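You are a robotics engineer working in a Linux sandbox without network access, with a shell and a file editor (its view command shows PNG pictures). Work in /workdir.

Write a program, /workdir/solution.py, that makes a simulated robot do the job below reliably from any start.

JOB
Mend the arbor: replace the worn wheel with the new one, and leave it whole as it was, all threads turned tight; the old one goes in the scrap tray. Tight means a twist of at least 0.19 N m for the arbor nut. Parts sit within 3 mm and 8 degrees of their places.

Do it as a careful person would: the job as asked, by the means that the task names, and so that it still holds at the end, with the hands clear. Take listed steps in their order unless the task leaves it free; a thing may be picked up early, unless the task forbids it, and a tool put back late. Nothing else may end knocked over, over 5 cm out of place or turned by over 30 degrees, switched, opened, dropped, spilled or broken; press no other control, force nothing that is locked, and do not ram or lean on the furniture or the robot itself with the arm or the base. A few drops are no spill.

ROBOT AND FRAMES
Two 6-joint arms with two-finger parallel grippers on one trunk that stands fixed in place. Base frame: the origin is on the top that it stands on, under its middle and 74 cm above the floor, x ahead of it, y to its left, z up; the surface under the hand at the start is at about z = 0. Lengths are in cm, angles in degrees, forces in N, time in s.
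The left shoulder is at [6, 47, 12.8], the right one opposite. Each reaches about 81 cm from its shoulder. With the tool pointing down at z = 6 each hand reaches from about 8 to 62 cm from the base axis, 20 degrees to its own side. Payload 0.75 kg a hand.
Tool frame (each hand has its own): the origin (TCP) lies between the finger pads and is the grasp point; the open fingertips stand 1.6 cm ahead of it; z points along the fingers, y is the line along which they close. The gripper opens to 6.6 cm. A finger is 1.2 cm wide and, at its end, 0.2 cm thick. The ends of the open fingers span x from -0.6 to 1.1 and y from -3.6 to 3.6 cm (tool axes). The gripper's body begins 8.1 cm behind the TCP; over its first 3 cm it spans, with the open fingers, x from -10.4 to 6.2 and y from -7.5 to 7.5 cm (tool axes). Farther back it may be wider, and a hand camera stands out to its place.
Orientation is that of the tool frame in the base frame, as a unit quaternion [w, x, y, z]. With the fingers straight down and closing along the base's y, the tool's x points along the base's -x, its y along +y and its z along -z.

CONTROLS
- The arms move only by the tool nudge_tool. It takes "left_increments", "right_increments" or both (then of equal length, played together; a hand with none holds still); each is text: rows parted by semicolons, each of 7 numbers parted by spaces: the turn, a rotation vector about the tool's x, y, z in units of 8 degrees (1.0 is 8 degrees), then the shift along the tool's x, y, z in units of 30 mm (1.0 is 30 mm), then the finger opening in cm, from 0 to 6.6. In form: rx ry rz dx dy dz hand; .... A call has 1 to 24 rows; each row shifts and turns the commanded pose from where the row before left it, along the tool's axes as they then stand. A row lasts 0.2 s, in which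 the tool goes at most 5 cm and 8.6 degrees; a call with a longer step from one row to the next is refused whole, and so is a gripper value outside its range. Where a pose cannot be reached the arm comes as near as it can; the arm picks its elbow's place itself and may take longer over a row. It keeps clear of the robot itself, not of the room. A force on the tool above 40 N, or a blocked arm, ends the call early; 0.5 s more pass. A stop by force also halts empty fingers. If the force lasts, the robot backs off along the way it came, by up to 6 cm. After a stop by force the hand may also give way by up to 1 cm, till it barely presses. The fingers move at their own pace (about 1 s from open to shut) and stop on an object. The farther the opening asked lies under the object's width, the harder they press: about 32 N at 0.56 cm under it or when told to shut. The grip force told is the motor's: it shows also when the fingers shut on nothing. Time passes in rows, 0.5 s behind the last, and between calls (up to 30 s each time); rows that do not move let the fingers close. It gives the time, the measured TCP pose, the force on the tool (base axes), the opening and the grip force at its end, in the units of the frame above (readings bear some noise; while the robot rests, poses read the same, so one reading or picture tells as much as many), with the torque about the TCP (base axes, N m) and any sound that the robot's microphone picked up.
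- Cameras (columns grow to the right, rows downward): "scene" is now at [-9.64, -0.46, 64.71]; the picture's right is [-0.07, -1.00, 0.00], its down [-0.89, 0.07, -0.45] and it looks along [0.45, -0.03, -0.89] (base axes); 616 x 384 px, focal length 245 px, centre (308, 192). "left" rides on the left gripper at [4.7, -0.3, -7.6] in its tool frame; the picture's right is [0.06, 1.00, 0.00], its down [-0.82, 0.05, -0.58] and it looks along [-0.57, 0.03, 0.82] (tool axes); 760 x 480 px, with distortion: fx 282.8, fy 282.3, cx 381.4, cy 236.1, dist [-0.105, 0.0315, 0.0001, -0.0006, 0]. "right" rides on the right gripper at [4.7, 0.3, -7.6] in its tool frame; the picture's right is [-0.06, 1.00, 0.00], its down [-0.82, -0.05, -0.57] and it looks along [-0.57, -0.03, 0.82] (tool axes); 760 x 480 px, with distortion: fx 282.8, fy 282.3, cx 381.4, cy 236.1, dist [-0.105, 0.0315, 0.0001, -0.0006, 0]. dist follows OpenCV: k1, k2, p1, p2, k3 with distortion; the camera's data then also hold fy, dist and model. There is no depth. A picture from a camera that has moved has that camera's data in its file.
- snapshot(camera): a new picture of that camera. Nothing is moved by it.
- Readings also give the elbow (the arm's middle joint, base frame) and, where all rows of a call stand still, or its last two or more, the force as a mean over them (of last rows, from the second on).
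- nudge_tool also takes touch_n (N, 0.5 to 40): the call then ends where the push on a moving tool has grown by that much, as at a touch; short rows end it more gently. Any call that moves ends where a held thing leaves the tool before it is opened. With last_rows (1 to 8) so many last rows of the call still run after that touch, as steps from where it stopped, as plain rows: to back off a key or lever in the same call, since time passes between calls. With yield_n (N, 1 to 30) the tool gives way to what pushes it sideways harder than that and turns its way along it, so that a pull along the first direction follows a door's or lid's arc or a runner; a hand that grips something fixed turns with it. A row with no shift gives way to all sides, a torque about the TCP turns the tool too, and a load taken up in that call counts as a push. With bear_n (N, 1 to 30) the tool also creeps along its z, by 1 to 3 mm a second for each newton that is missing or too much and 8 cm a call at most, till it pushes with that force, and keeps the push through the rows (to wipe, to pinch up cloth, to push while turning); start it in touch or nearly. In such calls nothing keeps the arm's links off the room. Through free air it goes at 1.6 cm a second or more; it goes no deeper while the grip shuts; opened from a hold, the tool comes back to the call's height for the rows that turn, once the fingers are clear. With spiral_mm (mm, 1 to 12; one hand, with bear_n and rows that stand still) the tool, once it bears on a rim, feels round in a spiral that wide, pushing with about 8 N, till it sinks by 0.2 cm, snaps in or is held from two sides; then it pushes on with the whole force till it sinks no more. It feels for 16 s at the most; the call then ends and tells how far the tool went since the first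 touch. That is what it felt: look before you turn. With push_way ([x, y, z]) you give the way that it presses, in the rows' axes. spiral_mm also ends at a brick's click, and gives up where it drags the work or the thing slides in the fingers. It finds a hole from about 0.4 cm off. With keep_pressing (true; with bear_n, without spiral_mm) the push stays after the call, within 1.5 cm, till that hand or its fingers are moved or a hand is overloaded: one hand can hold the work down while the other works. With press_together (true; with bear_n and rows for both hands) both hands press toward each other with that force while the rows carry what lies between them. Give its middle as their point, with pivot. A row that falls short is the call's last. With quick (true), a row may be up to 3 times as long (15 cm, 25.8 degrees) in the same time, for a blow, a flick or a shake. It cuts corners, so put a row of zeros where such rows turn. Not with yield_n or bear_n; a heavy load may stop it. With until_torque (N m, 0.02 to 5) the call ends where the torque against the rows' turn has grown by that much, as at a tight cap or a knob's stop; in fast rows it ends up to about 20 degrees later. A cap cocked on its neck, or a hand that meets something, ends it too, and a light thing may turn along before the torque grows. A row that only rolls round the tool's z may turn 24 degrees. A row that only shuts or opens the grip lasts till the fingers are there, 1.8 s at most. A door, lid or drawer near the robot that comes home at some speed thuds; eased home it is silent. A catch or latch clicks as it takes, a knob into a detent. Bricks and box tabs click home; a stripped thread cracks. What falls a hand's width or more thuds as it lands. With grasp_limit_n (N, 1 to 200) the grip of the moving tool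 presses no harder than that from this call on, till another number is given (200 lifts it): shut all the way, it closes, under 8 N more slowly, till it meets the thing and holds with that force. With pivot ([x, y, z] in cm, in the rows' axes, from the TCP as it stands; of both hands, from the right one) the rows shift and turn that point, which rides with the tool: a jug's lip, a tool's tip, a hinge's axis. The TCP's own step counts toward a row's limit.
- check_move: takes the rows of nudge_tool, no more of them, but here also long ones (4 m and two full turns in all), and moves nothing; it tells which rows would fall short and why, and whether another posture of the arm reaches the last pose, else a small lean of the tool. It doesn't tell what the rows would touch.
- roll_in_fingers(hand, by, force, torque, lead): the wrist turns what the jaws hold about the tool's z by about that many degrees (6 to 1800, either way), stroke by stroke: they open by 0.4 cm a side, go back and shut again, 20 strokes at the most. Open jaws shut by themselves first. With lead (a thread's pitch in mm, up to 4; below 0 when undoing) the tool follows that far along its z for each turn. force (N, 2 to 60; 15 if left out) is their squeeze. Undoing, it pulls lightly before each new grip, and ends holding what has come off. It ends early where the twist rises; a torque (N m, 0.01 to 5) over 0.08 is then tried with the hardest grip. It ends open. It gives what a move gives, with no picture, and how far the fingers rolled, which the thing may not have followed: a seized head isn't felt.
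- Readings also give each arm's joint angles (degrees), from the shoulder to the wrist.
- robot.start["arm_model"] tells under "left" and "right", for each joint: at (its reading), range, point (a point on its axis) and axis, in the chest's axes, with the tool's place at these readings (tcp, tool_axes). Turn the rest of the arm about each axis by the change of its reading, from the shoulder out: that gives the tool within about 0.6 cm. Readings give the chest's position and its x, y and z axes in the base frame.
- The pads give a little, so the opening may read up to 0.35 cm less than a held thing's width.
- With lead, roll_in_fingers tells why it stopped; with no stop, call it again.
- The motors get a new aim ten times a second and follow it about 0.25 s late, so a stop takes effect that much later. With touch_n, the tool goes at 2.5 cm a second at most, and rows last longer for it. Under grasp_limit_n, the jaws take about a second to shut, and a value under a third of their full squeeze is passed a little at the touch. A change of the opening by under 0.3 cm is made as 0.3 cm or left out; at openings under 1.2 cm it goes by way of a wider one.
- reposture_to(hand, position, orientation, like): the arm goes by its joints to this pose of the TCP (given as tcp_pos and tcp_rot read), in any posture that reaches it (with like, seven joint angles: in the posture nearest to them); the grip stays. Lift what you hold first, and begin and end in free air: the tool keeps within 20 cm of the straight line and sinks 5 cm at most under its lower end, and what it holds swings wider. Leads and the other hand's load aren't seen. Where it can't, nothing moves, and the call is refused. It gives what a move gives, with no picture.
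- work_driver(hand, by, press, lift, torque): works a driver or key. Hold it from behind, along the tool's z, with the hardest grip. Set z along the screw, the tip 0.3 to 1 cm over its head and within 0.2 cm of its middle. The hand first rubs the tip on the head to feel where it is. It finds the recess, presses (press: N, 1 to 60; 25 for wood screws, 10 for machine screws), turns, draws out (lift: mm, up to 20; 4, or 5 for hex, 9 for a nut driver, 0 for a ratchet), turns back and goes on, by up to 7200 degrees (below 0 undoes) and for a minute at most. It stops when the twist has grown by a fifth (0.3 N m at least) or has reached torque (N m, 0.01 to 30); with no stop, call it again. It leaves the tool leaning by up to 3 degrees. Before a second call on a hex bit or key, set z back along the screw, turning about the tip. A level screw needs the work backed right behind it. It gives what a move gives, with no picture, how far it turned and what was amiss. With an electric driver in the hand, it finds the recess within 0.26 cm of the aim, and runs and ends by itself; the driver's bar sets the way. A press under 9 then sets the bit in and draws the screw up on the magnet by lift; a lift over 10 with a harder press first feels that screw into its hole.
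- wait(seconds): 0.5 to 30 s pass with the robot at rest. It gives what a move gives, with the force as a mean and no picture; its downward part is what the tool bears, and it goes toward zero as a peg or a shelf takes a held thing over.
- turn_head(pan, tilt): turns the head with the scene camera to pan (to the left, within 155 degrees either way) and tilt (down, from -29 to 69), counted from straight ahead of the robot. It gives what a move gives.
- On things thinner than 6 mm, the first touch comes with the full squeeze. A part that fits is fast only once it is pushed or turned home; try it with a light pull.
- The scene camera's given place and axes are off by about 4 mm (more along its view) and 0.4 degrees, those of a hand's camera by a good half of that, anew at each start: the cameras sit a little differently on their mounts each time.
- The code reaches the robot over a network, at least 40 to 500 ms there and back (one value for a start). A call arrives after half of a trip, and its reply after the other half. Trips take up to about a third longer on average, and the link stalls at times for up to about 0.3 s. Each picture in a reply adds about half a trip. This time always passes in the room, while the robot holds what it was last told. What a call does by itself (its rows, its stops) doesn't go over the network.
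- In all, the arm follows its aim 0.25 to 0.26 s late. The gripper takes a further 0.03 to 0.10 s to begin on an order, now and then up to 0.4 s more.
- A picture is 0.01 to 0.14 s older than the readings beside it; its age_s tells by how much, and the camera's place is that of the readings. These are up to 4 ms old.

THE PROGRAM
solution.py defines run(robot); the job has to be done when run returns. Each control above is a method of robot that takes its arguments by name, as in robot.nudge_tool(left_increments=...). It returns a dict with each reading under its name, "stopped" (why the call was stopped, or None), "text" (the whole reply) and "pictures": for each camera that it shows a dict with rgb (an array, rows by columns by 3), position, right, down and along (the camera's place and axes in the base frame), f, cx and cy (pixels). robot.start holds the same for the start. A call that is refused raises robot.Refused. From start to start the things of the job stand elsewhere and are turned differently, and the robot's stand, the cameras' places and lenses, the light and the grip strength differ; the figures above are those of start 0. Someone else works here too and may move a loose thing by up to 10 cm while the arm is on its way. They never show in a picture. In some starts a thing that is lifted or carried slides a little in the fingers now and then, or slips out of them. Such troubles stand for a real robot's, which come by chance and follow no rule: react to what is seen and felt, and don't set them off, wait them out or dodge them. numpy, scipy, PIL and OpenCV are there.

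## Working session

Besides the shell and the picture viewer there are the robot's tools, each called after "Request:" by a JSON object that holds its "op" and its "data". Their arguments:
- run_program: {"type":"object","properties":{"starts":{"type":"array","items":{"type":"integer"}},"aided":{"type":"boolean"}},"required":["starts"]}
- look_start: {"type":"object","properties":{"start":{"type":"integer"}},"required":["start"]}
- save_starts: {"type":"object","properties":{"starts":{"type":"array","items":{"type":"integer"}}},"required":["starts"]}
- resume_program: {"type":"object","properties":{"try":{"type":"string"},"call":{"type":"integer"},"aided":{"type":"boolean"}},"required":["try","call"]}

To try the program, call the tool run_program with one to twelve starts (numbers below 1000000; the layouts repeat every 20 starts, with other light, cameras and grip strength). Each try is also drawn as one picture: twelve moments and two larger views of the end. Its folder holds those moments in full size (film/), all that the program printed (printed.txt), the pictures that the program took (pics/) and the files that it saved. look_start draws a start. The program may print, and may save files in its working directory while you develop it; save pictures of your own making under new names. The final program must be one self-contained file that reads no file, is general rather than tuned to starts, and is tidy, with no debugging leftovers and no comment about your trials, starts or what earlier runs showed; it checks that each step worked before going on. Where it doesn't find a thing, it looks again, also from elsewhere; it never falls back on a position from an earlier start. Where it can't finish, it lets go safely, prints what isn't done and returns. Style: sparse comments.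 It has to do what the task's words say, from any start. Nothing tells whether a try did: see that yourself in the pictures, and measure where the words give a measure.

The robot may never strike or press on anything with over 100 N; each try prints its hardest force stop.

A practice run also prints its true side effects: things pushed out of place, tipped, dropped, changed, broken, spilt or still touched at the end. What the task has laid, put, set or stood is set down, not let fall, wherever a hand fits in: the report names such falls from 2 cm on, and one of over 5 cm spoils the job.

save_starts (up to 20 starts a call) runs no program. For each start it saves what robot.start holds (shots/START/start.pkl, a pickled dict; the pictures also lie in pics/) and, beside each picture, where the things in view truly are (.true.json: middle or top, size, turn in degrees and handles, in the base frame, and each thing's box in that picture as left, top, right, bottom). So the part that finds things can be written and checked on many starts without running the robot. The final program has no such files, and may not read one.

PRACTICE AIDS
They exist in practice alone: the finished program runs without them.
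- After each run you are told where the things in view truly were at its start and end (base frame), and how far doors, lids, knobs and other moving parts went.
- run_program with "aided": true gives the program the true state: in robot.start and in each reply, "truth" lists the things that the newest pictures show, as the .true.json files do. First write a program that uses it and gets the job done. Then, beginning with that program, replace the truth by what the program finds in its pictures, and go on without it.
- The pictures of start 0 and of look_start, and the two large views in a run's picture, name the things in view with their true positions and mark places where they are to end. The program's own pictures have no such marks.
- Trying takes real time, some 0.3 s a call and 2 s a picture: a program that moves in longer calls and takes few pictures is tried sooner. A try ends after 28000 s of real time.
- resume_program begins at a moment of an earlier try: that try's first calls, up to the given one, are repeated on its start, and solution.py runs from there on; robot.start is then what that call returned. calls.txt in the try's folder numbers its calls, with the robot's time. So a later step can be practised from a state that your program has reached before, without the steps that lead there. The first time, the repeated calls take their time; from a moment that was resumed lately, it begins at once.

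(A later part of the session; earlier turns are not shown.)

```bash
cd /workdir; ls; ls dev dev_v1; wc -l dev/*.py; cat dev/core.py
```

```text
__pycache__
dev
dev_v1
pics
runs
shots
solution.py
start0
dev:
base.py
build.sh
cam.py
core.py
dbg.py
ds.py
e1.py
e2.py
find.py
fing.py
job.py
load.py
mont.py
parts.py
plot.py
t1.py
t2.py
t3.py
t4.py
t5.py
t6.py
t7.py
t8.py
t8b.py
vis0.py
x.py
x_full.py

dev_v1:
base.py
build.sh
cam.py
core.py
dbg.py
e1.py
e2.py
find.py
fing.py
job.py
load.py
mont.py
parts.py
plot.py
t1.py
t2.py
t3.py
t4.py
t5.py
t6.py
t7.py
t8.py
t8b.py
vis0.py
x.py
x_full.py
   46 dev/base.py
   18 dev/cam.py
  534 dev/core.py
   71 dev/dbg.py
   24 dev/ds.py
   31 dev/e1.py
   34 dev/e2.py
   21 dev/find.py
   21 dev/fing.py
  487 dev/job.py
   26 dev/load.py
   18 dev/mont.py
  133 dev/parts.py
   13 dev/plot.py
   65 dev/t1.py
   43 dev/t2.py
   35 dev/t3.py
   19 dev/t4.py
   29 dev/t5.py
   18 dev/t6.py
    8 dev/t7.py
   70 dev/t8.py
   70 dev/t8b.py
   53 dev/vis0.py
   24 dev/x.py
   10 dev/x_full.py
 1921 total
from functools import partial

import numpy as np
import cv2
from scipy.ndimage import maximum_filter1d
from scipy.optimize import least_squares
from scipy.spatial.transform import Rotation

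UP = np.array([0.0, 0.0, 1.0])
DOWN = np.diag([-1.0, 1.0, -1.0])
OPEN = 6.6
TIP = 1.6
PAD = np.array([0.3, 0.0, 0.0])
FINGER_EDGES = (((-0.223, 0.026, 1.25), (-1.377, 0.343, -1.95), 24, (-1, 0, 0)),
                ((0.953, 0.295, 1.25), (1.588, 1.755, -2.0), 24, (1, 0, 0)),
                ((0.15, 0, TIP), (0.8, 0, TIP), 12, (0, 0, 1)))

PLATE = (5.51, 6.51, 1.45)
BOLTS = [(4.355 * a, 5.355 * b) for a in (-1, 1) for b in (-1, 1)]


class Trouble(Exception):
    """The job can't go on."""


class Miss(Trouble):
    """A step has failed and can be tried again."""


# ---------------------------------------------------------------- geometry

def unit(v):
    return v / (np.linalg.norm(v, axis=-1, keepdims=True) + 1e-12)


def turn(vec):
    return cv2.Rodrigues(np.asarray(vec, float))[0]


def turn_of(R):
    return Rotation.from_matrix(R).as_rotvec()


def yawed(degrees):
    return turn(np.radians(degrees) * UP)


def pose(R, p):
    T = np.eye(4)
    T[:3, :3], T[:3, 3] = R, p
    return T


def leaning(yaw, lean):
    """The rotation that leans the vertical by so many degrees toward that yaw."""
    return yawed(yaw) @ turn([0, np.radians(lean), 0])


def bearing(v):
    return np.degrees(np.arctan2(v[1], v[0]))


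def tilt_of(axis):
    return np.degrees(np.arccos(np.clip(axis[2], -1, 1)))


def upright(place, z, yaw=0):
    """The tool's pose with the fingers straight down and the middle of their pads over the place."""
    return pose(yawed(yaw) @ DOWN, (place[0], place[1], z)) @ shift(*-PAD)


def yaw_of(T):
    return np.degrees(np.arctan2(-T[0, 1], T[1, 1]))


def shift(x, y, z):
    return pose(np.eye(3), (x, y, z))


def inv(T):
    return pose(T[:3, :3].T, -T[:3, :3].T @ T[:3, 3])


def apply(T, P):
    return np.asarray(P, float) @ T[:3, :3].T + T[:3, 3]


def twist(x, centre):
    R = turn(x[3:6])
    return pose(R, centre - R @ centre + x[:3])


def gap(A, B):
    """Shift and rotation vector that lead from pose B to pose A."""
    return np.r_[A[:3, 3] - B[:3, 3], turn_of(A[:3, :3] @ B[:3, :3].T)]


def between(A, B, t):
    d = gap(B, A) * t
    return pose(turn(d[3:]) @ A[:3, :3], A[:3, 3] + d[:3])


def compass(n):
    a = np.linspace(0, 2 * np.pi, n, endpoint=False)
    return np.c_[np.cos(a), np.sin(a), 0 * a]


def square_up(M):
    u, _, v = np.linalg.svd(np.asarray(M, float))
    return u @ v


# ---------------------------------------------------------------- pictures

def sample(image, uv):
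    flat = uv.reshape(len(uv), -1, 2).astype(np.float32)
    out = cv2.remap(image, flat[..., 0], flat[..., 1], cv2.INTER_LINEAR, borderMode=cv2.BORDER_REPLICATE)
    return out.reshape(uv.shape[:-1] + image.shape[2:])


class View:
    """A white-balanced picture with its lens and its camera's pose."""

    def __init__(self, pic):
        rgb = np.asarray(pic['rgb'], np.float32)
        self.size = np.array(rgb.shape[1::-1])
        self.f = np.array([pic['f'], pic.get('fy', pic['f'])])
        self.c = np.array([pic['cx'], pic['cy']])
        self.dist = np.array(pic.get('dist', np.zeros(5)), float)
        self.given = pose(square_up(np.array([pic['right'], pic['down'], pic['along']]).T), pic['position'])
        self.camera = self.given
        px = cv2.blur(rgb, (5, 5))[:len(rgb) * 2 // 3:4, ::4].reshape(-1, 3)
        px = px[px.min(1) >= np.percentile(px.min(1), 55)]
        self.rgb = rgb / np.maximum(np.median(px, 0), 1)
        self.glare = (rgb.max(2) > 245) & (self.rgb.min(2) > 0.85)
        self.blocked = np.zeros(rgb.shape[:2], np.uint8)
        self.maps = {}

    def project(self, Q):
        z = np.maximum(Q[..., 2], 1e-2)
        x, y = np.clip(Q[..., 0] / z, -4, 4), np.clip(Q[..., 1] / z, -4, 4)
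        k1, k2, p1, p2, k3 = self.dist
        r2 = x * x + y * y
        k = 1 + r2 * (k1 + r2 * (k2 + r2 * k3))
        return self.c + self.f * np.stack([x * k + 2 * p1 * x * y + p2 * (r2 + 2 * x * x),
                                           y * k + 2 * p2 * x * y + p1 * (r2 + 2 * y * y)], -1)

    def pixel(self, P):
        return self.project(apply(inv(self.camera), P))

    def free(self, uv):
        inside = ((uv > 3) & (uv < self.size - 4)).all(-1)
        at = np.clip(np.rint(uv), 0, self.size - 1).astype(int)
        return inside & (self.blocked[at[..., 1], at[..., 0]] == 0)

    def block(self, Q, margin):
        """Marks what a convex thing, given in the camera's axes, hides."""
        hull = cv2.convexHull(np.int32(self.project(Q)))
        cv2.fillConvexPoly(self.blocked, hull, 1)
        cv2.polylines(self.blocked, [hull], True, 1, 2 * margin)

    def edge_field(self):
        """Per pixel, the direction of an edge as a vector of twice its angle, up to 1 long."""
        if 'edges' not in self.maps:
            soft = cv2.GaussianBlur(np.sqrt(self.rgb + 0.02), (0, 0), 1.3)
            dv, du = np.gradient(soft, axis=(0, 1))
            field = np.dstack([(du * du - dv * dv).sum(2), (2 * du * dv).sum(2)])
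            field /= np.linalg.norm(field, axis=2, keepdims=True) + 0.012 ** 2
            self.maps['edges'] = cv2.GaussianBlur(field, (0, 0), 0.8)
        return self.maps['edges']

    def colour(self, name):
        """Per pixel, from 0 to 1, how much it has that colour."""
        if name not in self.maps:
            soft = cv2.GaussianBlur(self.rgb, (0, 0), 0.9)
            total = soft.sum(2)
            r, g, b = np.moveaxis(soft, 2, 0) / (total + 0.1)
            value = {
                'green': lambda: (g - np.maximum(r, b)) / 0.05,
                'bolt': lambda: 1 - (g - np.maximum(r, b)) / 0.05,
                'blue': lambda: np.minimum((b - r - 0.05) / 0.1, (b - g - 0.01) / 0.05),
                'yellow': lambda: np.minimum(r - b - 0.08, (g - b - 0.06) * 2) / 0.15,
                'red': lambda: (r - g - 0.04) / 0.1,
                'pink': lambda: np.minimum(r - g - 0.07, (b - g + 0.005) * 3) / 0.05,
                'maroon': lambda: np.minimum(np.minimum(r - g - 0.015, 0.13 - r + g), (b - g + 0.01) * 1.5) / 0.02,
                'grey': lambda: (0.09 - np.ptp([r, g, b], axis=0)) / 0.04,
                'black': lambda: np.minimum(self.colour('grey'), (2.6 - total) / 0.6),
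                'dark': lambda: 1.25 - total / 2.2,
            }[name]()
            self.maps[name] = np.clip(value, 0, 1).astype(np.float32)
        return self.maps[name]


class Drum:
    """An upright cylinder of a model. Without a colour it only hides others."""

    def __init__(self, colour, radius, low, high, at=(0, 0)):
        self.colour, self.radius, self.low, self.high = colour, radius, low, high
        self.at = np.array([at[0], at[1], 0.0])

    def corners(self):
        ring = self.at + self.radius * compass(24)
        return np.vstack([ring + self.low * UP, ring + self.high * UP])

    def outline(self, eye):
        """Points of the outline seen from eye, with tangents and outward directions."""
        out = compass(int(np.clip(self.radius * 26, 12, 60)))
        along = np.cross(UP, out)
        e = (eye - self.at) * [1, 1, 0]
        facing = out @ e > self.radius
        pieces = []
        for z, sign in ((self.high, 1), (self.low, -1)):
            m = facing != (sign * (eye[2] - z) > 0)
            pieces.append((self.at + self.radius * out[m] + z * UP, along[m], out[m] + sign * 0.3 * UP))
        n = int((self.high - self.low) * np.linalg.norm(e) / np.linalg.norm(eye - self.high * UP) / 0.2)
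        if n and np.linalg.norm(e) > 1.05 * self.radius:
            z = self.low + (np.arange(n) + 0.5) / n * (self.high - self.low)
            for sign in (-1, 1):
                side = turn(sign * np.arccos(self.radius / np.linalg.norm(e)) * UP) @ unit(e)
                pieces.append((self.at + self.radius * side + z[:, None] * UP, np.tile(UP, (n, 1)), np.tile(side, (n, 1))))
        return [np.vstack(c) for c in zip(*pieces)]

    def hides(self, P, eye):
        d = P - eye
        dz = np.where(abs(d[:, 2]) < 1e-6, 1e-6, d[:, 2])
        lo, hi = np.clip(np.sort([(self.low - eye[2]) / dz, (self.high - eye[2]) / dz], 0), 0, 0.99)
        e = (self.at - eye)[:2]
        t = np.clip(d[:, :2] @ e / ((d[:, :2] ** 2).sum(1) + 1e-9), lo, hi)
        return (hi > lo) & (np.linalg.norm(t[:, None] * d[:, :2] - e, axis=1) < self.radius + 0.12)


class Circle(Drum):
    """An edge on a face that looks up (1) or down (-1)."""

    def __init__(self, radius, z, face=1):
        super().__init__('steel', radius, z, z)
        self.face = face

    def outline(self, eye):
        out = compass(int(np.clip(self.radius * 26, 18, 50)) * (self.face * unit(eye - self.high * UP)[2] > 0.25))
        return self.radius * out + self.high * UP, np.cross(UP, out), out

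    def hides(self, P, eye):
        return np.zeros(len(P), bool)


class Slab:
    """A box that stands on the origin of a model."""

    def __init__(self, colour, half_x, half_y, height):
        self.colour, self.half, self.height = colour, (half_x, half_y), height

    def outline(self, eye):
        pieces = []
        for axis in (0, 1):
            along = np.eye(3)[1 - axis]
            s = np.arange(0.8 - self.half[1 - axis], self.half[1 - axis] - 0.7, 0.35)
            for out in (np.eye(3)[axis], -np.eye(3)[axis]):
                z = 0 if eye @ out > self.half[axis] else self.height
                pieces.append((self.half[axis] * out + s[:, None] * along + z * UP,
                               np.tile(along, (len(s), 1)), np.tile(out, (len(s), 1))))
        return [np.vstack(c) for c in zip(*pieces)]

    def hides(self, P, eye):
        return np.zeros(len(P), bool)


def contour(view, T, model):
    """The model's visible outline: colours, points, pixels and outward normals. T leads from model to camera."""
    eye = inv(T)[:3, 3]
    pieces = []
    for solid in model:
        if solid.colour:
            P, along, out = solid.outline(eye)
            seen = np.ones(len(P), bool)
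            for other in model:
                if other is not solid:
                    seen &= ~other.hides(P, eye)
            pieces.append((np.full(seen.sum(), solid.colour, object), P[seen], along[seen], out[seen]))
    names, P, along, out = [np.concatenate(c) for c in zip(*pieces)]
    uv = view.project(apply(T, P))
    normal = unit(view.project(apply(T, P + 0.01 * along)) - uv)[:, ::-1] * [1, -1]
    normal *= np.sign(((view.project(apply(T, P + 0.01 * out)) - uv) * normal).sum(1))[:, None]
    seen = view.free(uv) & (apply(T, P)[:, 2] > 1)
    return names[seen], P[seen], uv[seen], normal[seen]


def find_edges(view, names, uv, normal, reach):
    """How far along each normal the edge lies; NaN where there is none."""
    s = np.arange(-reach - 1, reach + 1.01, 0.25)
    grid = (uv[:, None, None] + s[:, None, None] * normal[:, None, None]
            + np.linspace(-1.5, 1.5, 4)[:, None] * (normal[:, ::-1] * [1, -1])[:, None, None])
    profile = sample(view.rgb, grid).mean(2)
    score = np.linalg.norm(profile[:, :-8] - profile[:, 8:], axis=2) / 0.05
    s = s[4:-4]
    if reach > 2.5:
        for name in set(names) - {'steel'}:
            profile = sample(view.colour(name), grid[names == name]).mean(2)
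            score[names == name] = (profile[:, :-8] - profile[:, 8:]) / 0.08
        score = score * np.exp(-0.35 * (s / reach) ** 2)
    best = score.argmax(1)
    return np.where((score.max(1) > 1) & (best > 0) & (best < len(s) - 1), s[best], np.nan)


def fit_model(view, T, model, centre, spread, reaches, edges=contour):
    """Moves the model, by about spread (cm, degrees) around centre, onto the picture's edges.

    Gives the new transform, the share of the outline that lies on an edge, and the number of such points."""
    spread = np.r_[spread[:3], np.radians(spread[3:])]
    x, start, hits = np.zeros(6), T, np.zeros(0, bool)
    for reach in reaches:
        names, P, uv, normal = edges(view, T, model)
        if len(P) < 8:
            return start, 0.0, 0
        d = find_edges(view, names, uv, normal, reach)
        ok = np.isfinite(d)
        aim = uv[ok] + d[ok, None] * normal[ok]

        def miss(y):
            return ((view.project(apply(start @ twist(y, centre), P[ok])) - aim) * normal[ok]).sum(1)

        scale = max(0.6, reach / 4)
        for _ in range(4):
            r = miss(x)
            J = np.array([miss(x + e) - r for e in 1e-4 * np.eye(6)]).T / 1e-4
            w = 0.25 / (1 + (r / scale) ** 2) / scale ** 2
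            x = x - np.linalg.solve(J.T @ (w[:, None] * J) + np.diag(spread ** -2), J.T @ (w * r) + x / spread ** 2)
        T = start @ twist(x, centre)
        hits = np.zeros(len(P), bool)
        hits[ok] = abs(miss(x)) < 1.0
    return T, hits.mean(), hits.sum()


def best_shift(view, T, model, reach, edges=contour):
    """The shift in the picture that best lays the model's outline on its colours."""
    names, _, uv, normal = edges(view, T, model)
    steps = np.arange(-reach, reach + 1, 2.0)
    shifts = np.stack(np.meshgrid(steps, steps), -1).reshape(-1, 1, 2)
    score = np.zeros(len(shifts))
    for name in set(names) - {'bolt', 'steel'}:
        m = names == name
        for depth in (2.5, 6):
            score += (sample(view.colour(name), uv[m] - depth * normal[m] + shifts)
                      - sample(view.colour(name), uv[m] + depth * normal[m] + shifts)).sum(1)
    return shifts[score.argmax(), 0]


def finger_edges(view, T, opening):
    """The fingers' outline, in the form that contour gives. T leads from tool to camera."""
    P, along, out = [], [], []
    for side in (-1, 1):
        for a, b, n, o in FINGER_EDGES:
            a, b = (np.array([a, b]) + [0, opening / 2, 0]) * [1, side, 1]
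            P.append(np.linspace(a, b, n))
            along.append(np.tile(b - a, (n, 1)))
            out.append(np.tile(o, (n, 1)))
    P, along, out = np.vstack(P), np.vstack(along), np.vstack(out)
    uv = view.project(apply(T, P))
    normal = unit(view.project(apply(T, P + 0.01 * along)) - uv)[:, ::-1] * [1, -1]
    normal *= np.sign(((view.project(apply(T, P + 0.01 * out)) - uv) * normal).sum(1))[:, None]
    return np.full(len(P), 'dark', object), P, uv, normal


def block_fingers(view, T, opening):
    for side in (-1, 1):
        face = [(-0.1, 0, TIP), (0.9, 0, TIP), (0.9, 0.2, TIP), (-2.6, 0.6, -5.5), (2.2, 3.2, -5.5), (1.6, 9, -5.5), (-2, 9, -5.5)]
        view.block(apply(T, (np.array(face) + [0, opening / 2, 0]) * [1, side, 1]), 4)


# ---------------------------------------------------------------- an arm

class Hand:
    """One arm. Poses are the tool's true ones: the readings, corrected by what its camera has shown."""

    PLAY = np.radians([0.18, 0.55, 0.42, 0.25, 0.25, 0.2])

    def __init__(self, robot, side):
        self.robot, self.side = robot, side
        start = robot.start
        model = start['arm_model'][side]
        chest = pose(square_up(np.array(start['chest axes']).T), start['chest position'])
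        self.joints = [i for i, a in enumerate(model['axis']) if np.any(a)]
        self.points = apply(chest, model['point'])[self.joints]
        self.axes = unit(np.array(model['axis'], float)[self.joints]) @ chest[:3, :3].T
        self.home_q = np.radians(model['at'])[self.joints]
        self.range = np.radians(model['range'])[self.joints]
        self.home = chest @ pose(square_up(np.array(model['tool_axes']).T), model['tcp'])
        self.slack = np.zeros(6)
        self.take(start)
        self.opening = min(self.width, OPEN)
        self.given_mount = inv(self.chain(self.q)[0]) @ View(start['pictures'][side]).given
        self.mount = self.given_mount
        self.errors = np.zeros(11)
        self.local = np.zeros(6)
        self.sightings = []

    def chain(self, q):
        T, columns = np.eye(4), []
        for angle, point, axis in zip(q - self.home_q, self.points, self.axes):
            columns.append((apply(T, point), T[:3, :3] @ axis))
            T = T @ twist(np.r_[0, 0, 0, axis * angle], point)
        T = T @ self.home
        points, axes = map(np.array, zip(*columns))
        return T, np.vstack([np.cross(axes, T[:3, 3] - points).T, axes.T])

    def modelled(self, q, errors):
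        """Errors: the joints' offsets, a shift of the base, and the sag of shoulder and elbow with the reach."""
        reach = (np.linalg.norm((self.chain(q)[0][:3, 3] - self.points[0])[:2]) - 40) / 20
        T, J = self.chain(q + errors[:6] + reach * np.r_[0, errors[9:], 0, 0, 0])
        return shift(*errors[6:9]) @ T, J

    def true_at(self, q):
        T, J = self.modelled(q, self.errors)
        return pose(turn(self.local[3:]) @ T[:3, :3], T[:3, 3] + self.local[:3]), J

    @staticmethod
    def solve(forward, T, q):
        weight = np.array([1, 1, 1, 20, 20, 20])
        for _ in range(30):
            now, J = forward(q)
            miss, J = gap(T, now) * weight, J * weight[:, None]
            if abs(miss).max() < 0.003:
                return q, True
            step = np.linalg.solve(J.T @ J + 0.05 * np.eye(6), J.T @ miss)
            q = q + step / max(1, abs(step).max() / 0.3)
        return q, False

    def reaches(self, T):
        q, ok = self.solve(self.true_at, T, self.home_q)
        return ok and (q > self.range[:, 0] + [0.1, 0.1, 0.3, 0.1, 0.1, 0.1]).all() and (q < self.range[:, 1] - 0.1).all()

    def take(self, reply):
        self.reply = reply
        w, x, y, z = reply[self.side + '_tcp_rot']
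        read = pose(Rotation.from_quat([x, y, z, w]).as_matrix(), reply[self.side + '_tcp_pos'])
        self.q = self.solve(self.chain, read, np.radians(reply[self.side + '_joint angles'])[self.joints])[0]
        self.width = reply[self.side + '_width']
        self.force = np.array(reply[self.side + '_contact_force'])

    @property
    def tool(self):
        return self.true_at(self.q)[0]

    def look(self):
        view = View(self.robot.snapshot(camera=self.side)['pictures'][self.side])
        view.camera = self.tool @ self.mount
        block_fingers(view, inv(self.mount), self.width)
        return view

    def find_mount(self, view):
        """Where the camera really sits, from the open fingers in its picture."""
        T = inv(self.given_mount)
        du, dv = best_shift(view, T, self.width, 16, finger_edges)
        T = shift(du * 10 / view.f[0], dv * 10 / view.f[1], 0) @ T
        T, share, _ = fit_model(view, T, self.width, self.given_mount[:3, 3], [0.6, 0.6, 0.6, 0.1, 0.1, 0.1],
                                (14, 10, 7, 5, 3, 2, 2), finger_edges)
        if share > 0.6:
            self.mount = inv(T)
        return share

    def sighted(self, camera, learn):
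        """Takes in the camera's true pose as a picture has shown it."""
        if learn:
            self.sightings.append((self.q, camera))
            spread = np.r_[np.radians([3, 3, 3, 5, 5, 4]), 0.5, 0.5, 0.4, np.radians([0.5, 0.5])]
            noise = np.r_[[0.05] * 3, np.radians([0.15] * 3)]
            self.errors = spread * least_squares(lambda x: np.r_[np.concatenate(
                [gap(c @ inv(self.mount), self.modelled(q, x * spread)[0]) / noise for q, c in self.sightings]), x],
                self.errors / spread, max_nfev=6).x
        self.local = gap(camera @ inv(self.mount), self.modelled(self.q, self.errors)[0])

    def send(self, rows, **options):
        text = '; '.join(' '.join('%.4f' % v for v in row) for row in rows)
        self.take(self.robot.nudge_tool(**{self.side + '_increments': text}, **options))
        return self.reply['stopped']

    def follow(self, poses, **options):
        """One row for each pose. Every joint is led ahead by its play, so that friction doesn't hold it back."""
        poses = list(poses)
        while poses:
            q, slack, rows = self.q, self.slack, []
            before = self.chain(q + slack)[0]
            while poses and len(rows) < 24:
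                after, ok = self.solve(self.true_at, poses[0], q)
                if not ok:
                    raise Trouble('a place is out of reach')
                lead = np.clip(slack + 12 * (after - q), -self.PLAY, self.PLAY)
                aim = self.chain(after + lead)[0]
                step = inv(before) @ aim
                row = np.r_[np.degrees(turn_of(step[:3, :3])) / 8, step[:3, 3] / 3, self.opening]
                if np.linalg.norm(row[:3]) > 1.06 or np.linalg.norm(row[3:6]) > 1.6:
                    poses.insert(0, between(self.true_at(q)[0], poses[0], 0.5))
                    continue
                q, slack, before = after, lead, aim
                rows.append(row)
                poses.pop(0)
            stopped = self.send(rows, **options)
            self.slack = np.zeros(6) if stopped else np.clip(q + slack - self.q, -self.PLAY, self.PLAY)
            if stopped:
                return stopped
        return None

    def way(self, *targets, at, step):
        poses = []
        for T in targets:
            d = gap(T, at)
            if abs(yaw_of(T) - yaw_of(at)) > 170:
                d[3:] = np.radians(yaw_of(T) - yaw_of(at)) * UP
            n = int(max(np.linalg.norm(d[:3]) / step, np.degrees(np.linalg.norm(d[3:])) / 7)) + 1
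            poses += [pose(turn(d[3:] * i / n) @ at[:3, :3], at[:3, 3] + d[:3] * i / n) for i in range(1, n)] + [T]
            at = T
        return poses

    def move(self, *targets, step=2.5, **options):
        return self.follow(self.way(*targets, at=self.tool, step=step), **options)

    def settle(self, T, within=0.06, tries=5):
        for _ in range(tries):
            d = gap(T, self.tool)
            if np.linalg.norm(d[:2]) < within and abs(d[2]) < 2 * within and np.linalg.norm(d[3:5]) < 0.1 * within:
                return True
            self.move(T)
        return False

    def grip(self, opening, **options):
        self.opening = opening
        return self.send([[0, 0, 0, 0, 0, 0, opening]], **options)

    def roll(self, yaw, step=22, rest=0, **options):
        """Turns the upright tool about the middle of the pads to that yaw."""
        by = yaw_of(self.tool) - yaw
        n = min(int(abs(by) / step) + 1, 24 - rest)
        rows = [[0, 0, by / n / 8, 0, 0, 0, self.opening]] * n + [[0, 0, 0, 0, 0, 0, self.opening]] * rest
        return self.send(rows, pivot=PAD.tolist(), **options)
```

```bash
cd /workdir; cat dev/find.py; cat dev/parts.py
```

```text
# ---------------------------------------------------------------- finding things

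def find_box(view, colour, sides, z, middle=(25, 0), reach=40, yaws=range(-90, 90, 3)):
    """The pose of a box of that colour and size on the table, or None. Part of it may be hidden."""
    cell = 0.25
    g = np.arange(-reach, reach + 1e-6, cell)
    P = np.stack(np.meshgrid(g + middle[0], g + middle[1], [z], indexing='ij'), -1)[:, :, 0]
    uv = view.pixel(P)
    seen = view.free(uv) & (apply(inv(view.camera), P)[..., 2] > 1)
    image = np.float32(np.where(sample(view.colour(colour), uv) > 0.5, 1, -0.5) * seen)
    g = np.arange(-10, 10.01, cell)
    cells = np.stack(np.meshgrid(g, g, [0], indexing='ij'), -1)[:, :, 0]
    best = (0.25 * sides[0] * sides[1], None)
    for yaw in sorted(yaws, key=lambda yaw: abs(yaw - np.mean(yaws) - 1)):
        inside = np.clip((np.array(sides) / 2 - abs(cells @ yawed(yaw))[..., :2]).min(2) / cell + 0.5, 0, 1)
        area = cv2.filter2D(image, -1, np.float32(inside), borderType=cv2.BORDER_CONSTANT) * cell ** 2
        if area.max() > best[0] + 0.5:
            best = area.max(), pose(yawed(yaw), P[area > area.max() - 2].mean(0) * [1, 1, 0])
    return best[1]


# ---------------------------------------------------------------- the parts

class Part:
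    """A round part. Its frame stands on its underside, which lies at the height seat on the arbor.

    Top and under are the radii of the edges on its faces; rim is the stretch of height where it is widest."""

    def __init__(self, name, colour, radius, height, seat, top, under=None, rim=None):
        self.name, self.colour, self.radius, self.height, self.seat = name, colour, radius, height, seat
        self.one_way = under is not None
        self.circles = [(r, height, 1) for r in top] + [(r, 0, -1) for r in under or top]
        self.rim = rim or (0, height)
        self.middle = np.mean(self.rim) * UP
        self.corners = np.vstack([Drum(None, radius, *self.rim).corners(), Drum(None, 0.65 * radius, 0, height).corners()])

    def model(self, z=0):
        return [Drum('steel', self.radius, z + self.rim[0], z + self.rim[1])] + [Circle(r, z + h, f) for r, h, f in self.circles]

    def attitudes(self):
        """The ways in which it can lie: flat, leaning on something, or on its rim."""
        ways = [np.eye(3)] + [leaning(yaw, tilt) for tilt in (20, 40) for yaw in range(0, 360, 30)]
        return self.both_ways(ways + [leaning(yaw, 90) for yaw in range(0, 180, 15)])

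    def both_ways(self, ways):
        return ways + [R @ DOWN for R in ways if self.one_way]

    def foot(self, R):
        """From its middle to where it rests when so turned."""
        P = (self.corners - self.middle) @ R.T
        return P[P[:, 2] < P[:, 2].min() + 0.02].mean(0)


NEW = Part('new wheel', 'pink', 2.9, 1.6, 4.4, (0.88, 2.14))
WORN = Part('worn wheel', 'maroon', 2.9, 1.6, 4.4, (0.88, 2.14))
SPACER = Part('spacer', 'yellow', 1.8, 1.8, 6.0, (0.88,))
BLUE = Part('blue wheel', 'blue', 2.9, 1.3, 7.8, (0.88, 2.14))
FLANGE = Part('flange', 'grey', 2.0, 1.0, 9.1, (0.88,))
NUT = Part('nut', 'black', 1.89, 1.5, 10.15, (0.68,), (0.7, 1.22), (0.55, 1.5))
CAP = Part('cap', 'yellow', 1.0, 1.6, 11.9, (), (0.63,), (0, 1.4))


def outline_scores(view, T, part, places):
    """How well the picture's edges follow the part's outline at each place. T leads from their frame to the camera.

    Gives the mean along the outline, and a sum that favours the pose which explains more edges."""
    eye = inv(T)[:3, 3] - places - part.middle
    out = compass(20)
    arc = np.cross(UP, out) * 2 * np.pi / len(out)
    low, high = part.rim
    near = (eye @ out.T > part.radius) == (eye[:, 2:] > 0)
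    side = part.radius * unit(np.cross(eye, UP))[:, None] * np.repeat([-1, 1], 3)[:, None]
    curves = [(part.radius * out + np.where(near, low, high)[..., None] * UP, part.radius * arc, 1),
              (side + np.tile(np.linspace(low, high, 7)[1::2], 2)[:, None] * UP, (high - low) / 3 * UP, 1)]
    curves += [(r * out + z * UP, r * arc, face * unit(eye)[:, 2:] > 0.25) for r, z, face in part.circles]
    found, seen, whole = 0, 0, []
    for P, step, shown in curves:
        if np.any(shown):
            Q = apply(T, places[:, None] + P).astype(np.float32)
            uv = view.project(Q)
            d = view.project(Q + 0.1 * step @ T[:3, :3].T) - uv
            du, dv = np.moveaxis(unit(d), 2, 0)
            field, length = sample(view.edge_field(), uv), np.linalg.norm(d, axis=2) * shown
            whole.append(length.sum(1))
            length = length * view.free(uv)
            found = found + (length * (field[..., 0] * (dv * dv - du * du) - field[..., 1] * 2 * du * dv)).sum(1)
            seen = seen + length.sum(1)
    return found / np.maximum(seen, 0.7 * sum(whole)), (found - 0.3 * seen) / sum(whole[:2])


def colour_share(view, T, part):
    """How much of the part has its colour at the pose T (part to camera). Glare doesn't count."""
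    mask = np.zeros_like(view.blocked)
    cv2.fillConvexPoly(mask, cv2.convexHull(np.int32(view.project(apply(T, part.corners)))), 1)
    mask = (mask > view.blocked) & (~view.glare | (part is FLANGE))
    return view.colour(part.colour)[mask].sum() / (mask.sum() + 20)


def fitted(view, part, guesses, spread, most):
    """The likeliest of the guesses, fitted to the picture. A guess is a frame with places for the part in it.

    Gives each pose with its scores."""
    rough = []
    for frame, places in guesses:
        if len(places):
            T = inv(view.camera) @ frame
            gains = np.concatenate([outline_scores(view, T, part, p)[1] for p in np.array_split(places, len(places) // 8000 + 1)])
            for _ in range(3):
                best = gains.argmax()
                rough.append((gains[best], T @ shift(*places[best])))
                gains[np.linalg.norm(places - places[best], axis=1) < part.radius] = -1
    tried = []
    for gain, T in sorted(rough, key=lambda r: -r[0]):
        middle = apply(T, part.middle)
        if gain > 0 and len(tried) < most and sum(np.linalg.norm(middle - m) < part.radius for m in tried) < 6:
            tried.append(middle)
            fit = fit_model(view, T, part.model(), part.middle, spread(view.camera @ T), (5, 4, 3, 2, 2))[0]
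            (mean,), (gain,) = outline_scores(view, fit, part, np.zeros((1, 3)))
            yield view.camera @ fit, mean, gain


def likely_rays(view, part):
    """Directions, two pixels apart, in which there are edges and some of the part's colour."""
    busy = cv2.blur(np.linalg.norm(view.edge_field(), axis=2) * (view.blocked == 0), (41, 41)) > 0.04
    tinted = cv2.dilate(np.uint8(cv2.blur(view.colour(part.colour), (3, 3)) > 0.5), np.ones((17, 17)), iterations=round(1.2 * part.radius))
    uv = 2.0 * np.argwhere((busy & (tinted > view.blocked))[::2, ::2])[:, ::-1]
    K = np.array([[view.f[0], 0, view.c[0]], [0, view.f[1], view.c[1]], [0, 0, 1]])
    flat = cv2.undistortPoints(np.vstack([uv, view.c])[:, None], K, view.dist)[:-1, 0]
    rays = unit(np.c_[flat, np.ones(len(flat))]) @ view.camera[:3, :3].T
    return rays[rays[:, 2] < -0.45]


def lying_poses(view, part, attitudes, floor, allowed, most):
    """Poses in which the part seems to lie, each with its mark.

    Floor gives the level under points; allowed tells where the part's middle may be."""
    eye, rays, guesses = view.camera[:3, 3], likely_rays(view, part), []
    for level in (0, TRAY_FLOOR, PLATE[2]):
        for R in attitudes:
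            foot = part.foot(R)
            P = eye + rays * (level - foot[2] - eye[2]) / rays[:, 2:]
            P = P[allowed(P)]
            guesses.append((pose(R, (0, 0, 0)), P[floor(P + foot) == level] @ R - part.middle))

    def spread(T):
        return [0.3, 0.3, 0.3] + [0.5 if abs(T[2, 2]) > 0.99 else 8] * 2 + [0.01]

    for T, mean, gain in fitted(view, part, guesses, spread, most):
        foot = apply(T, part.middle) + part.foot(T[:3, :3])
        afloat = abs(foot[2] - floor(foot[None])[0])
        if mean > 0.45 and afloat < 0.9:
            yield gain - 0.25 * afloat + 0.08 * (abs(T[2, 2]) > 0.99), T, mean, afloat
```

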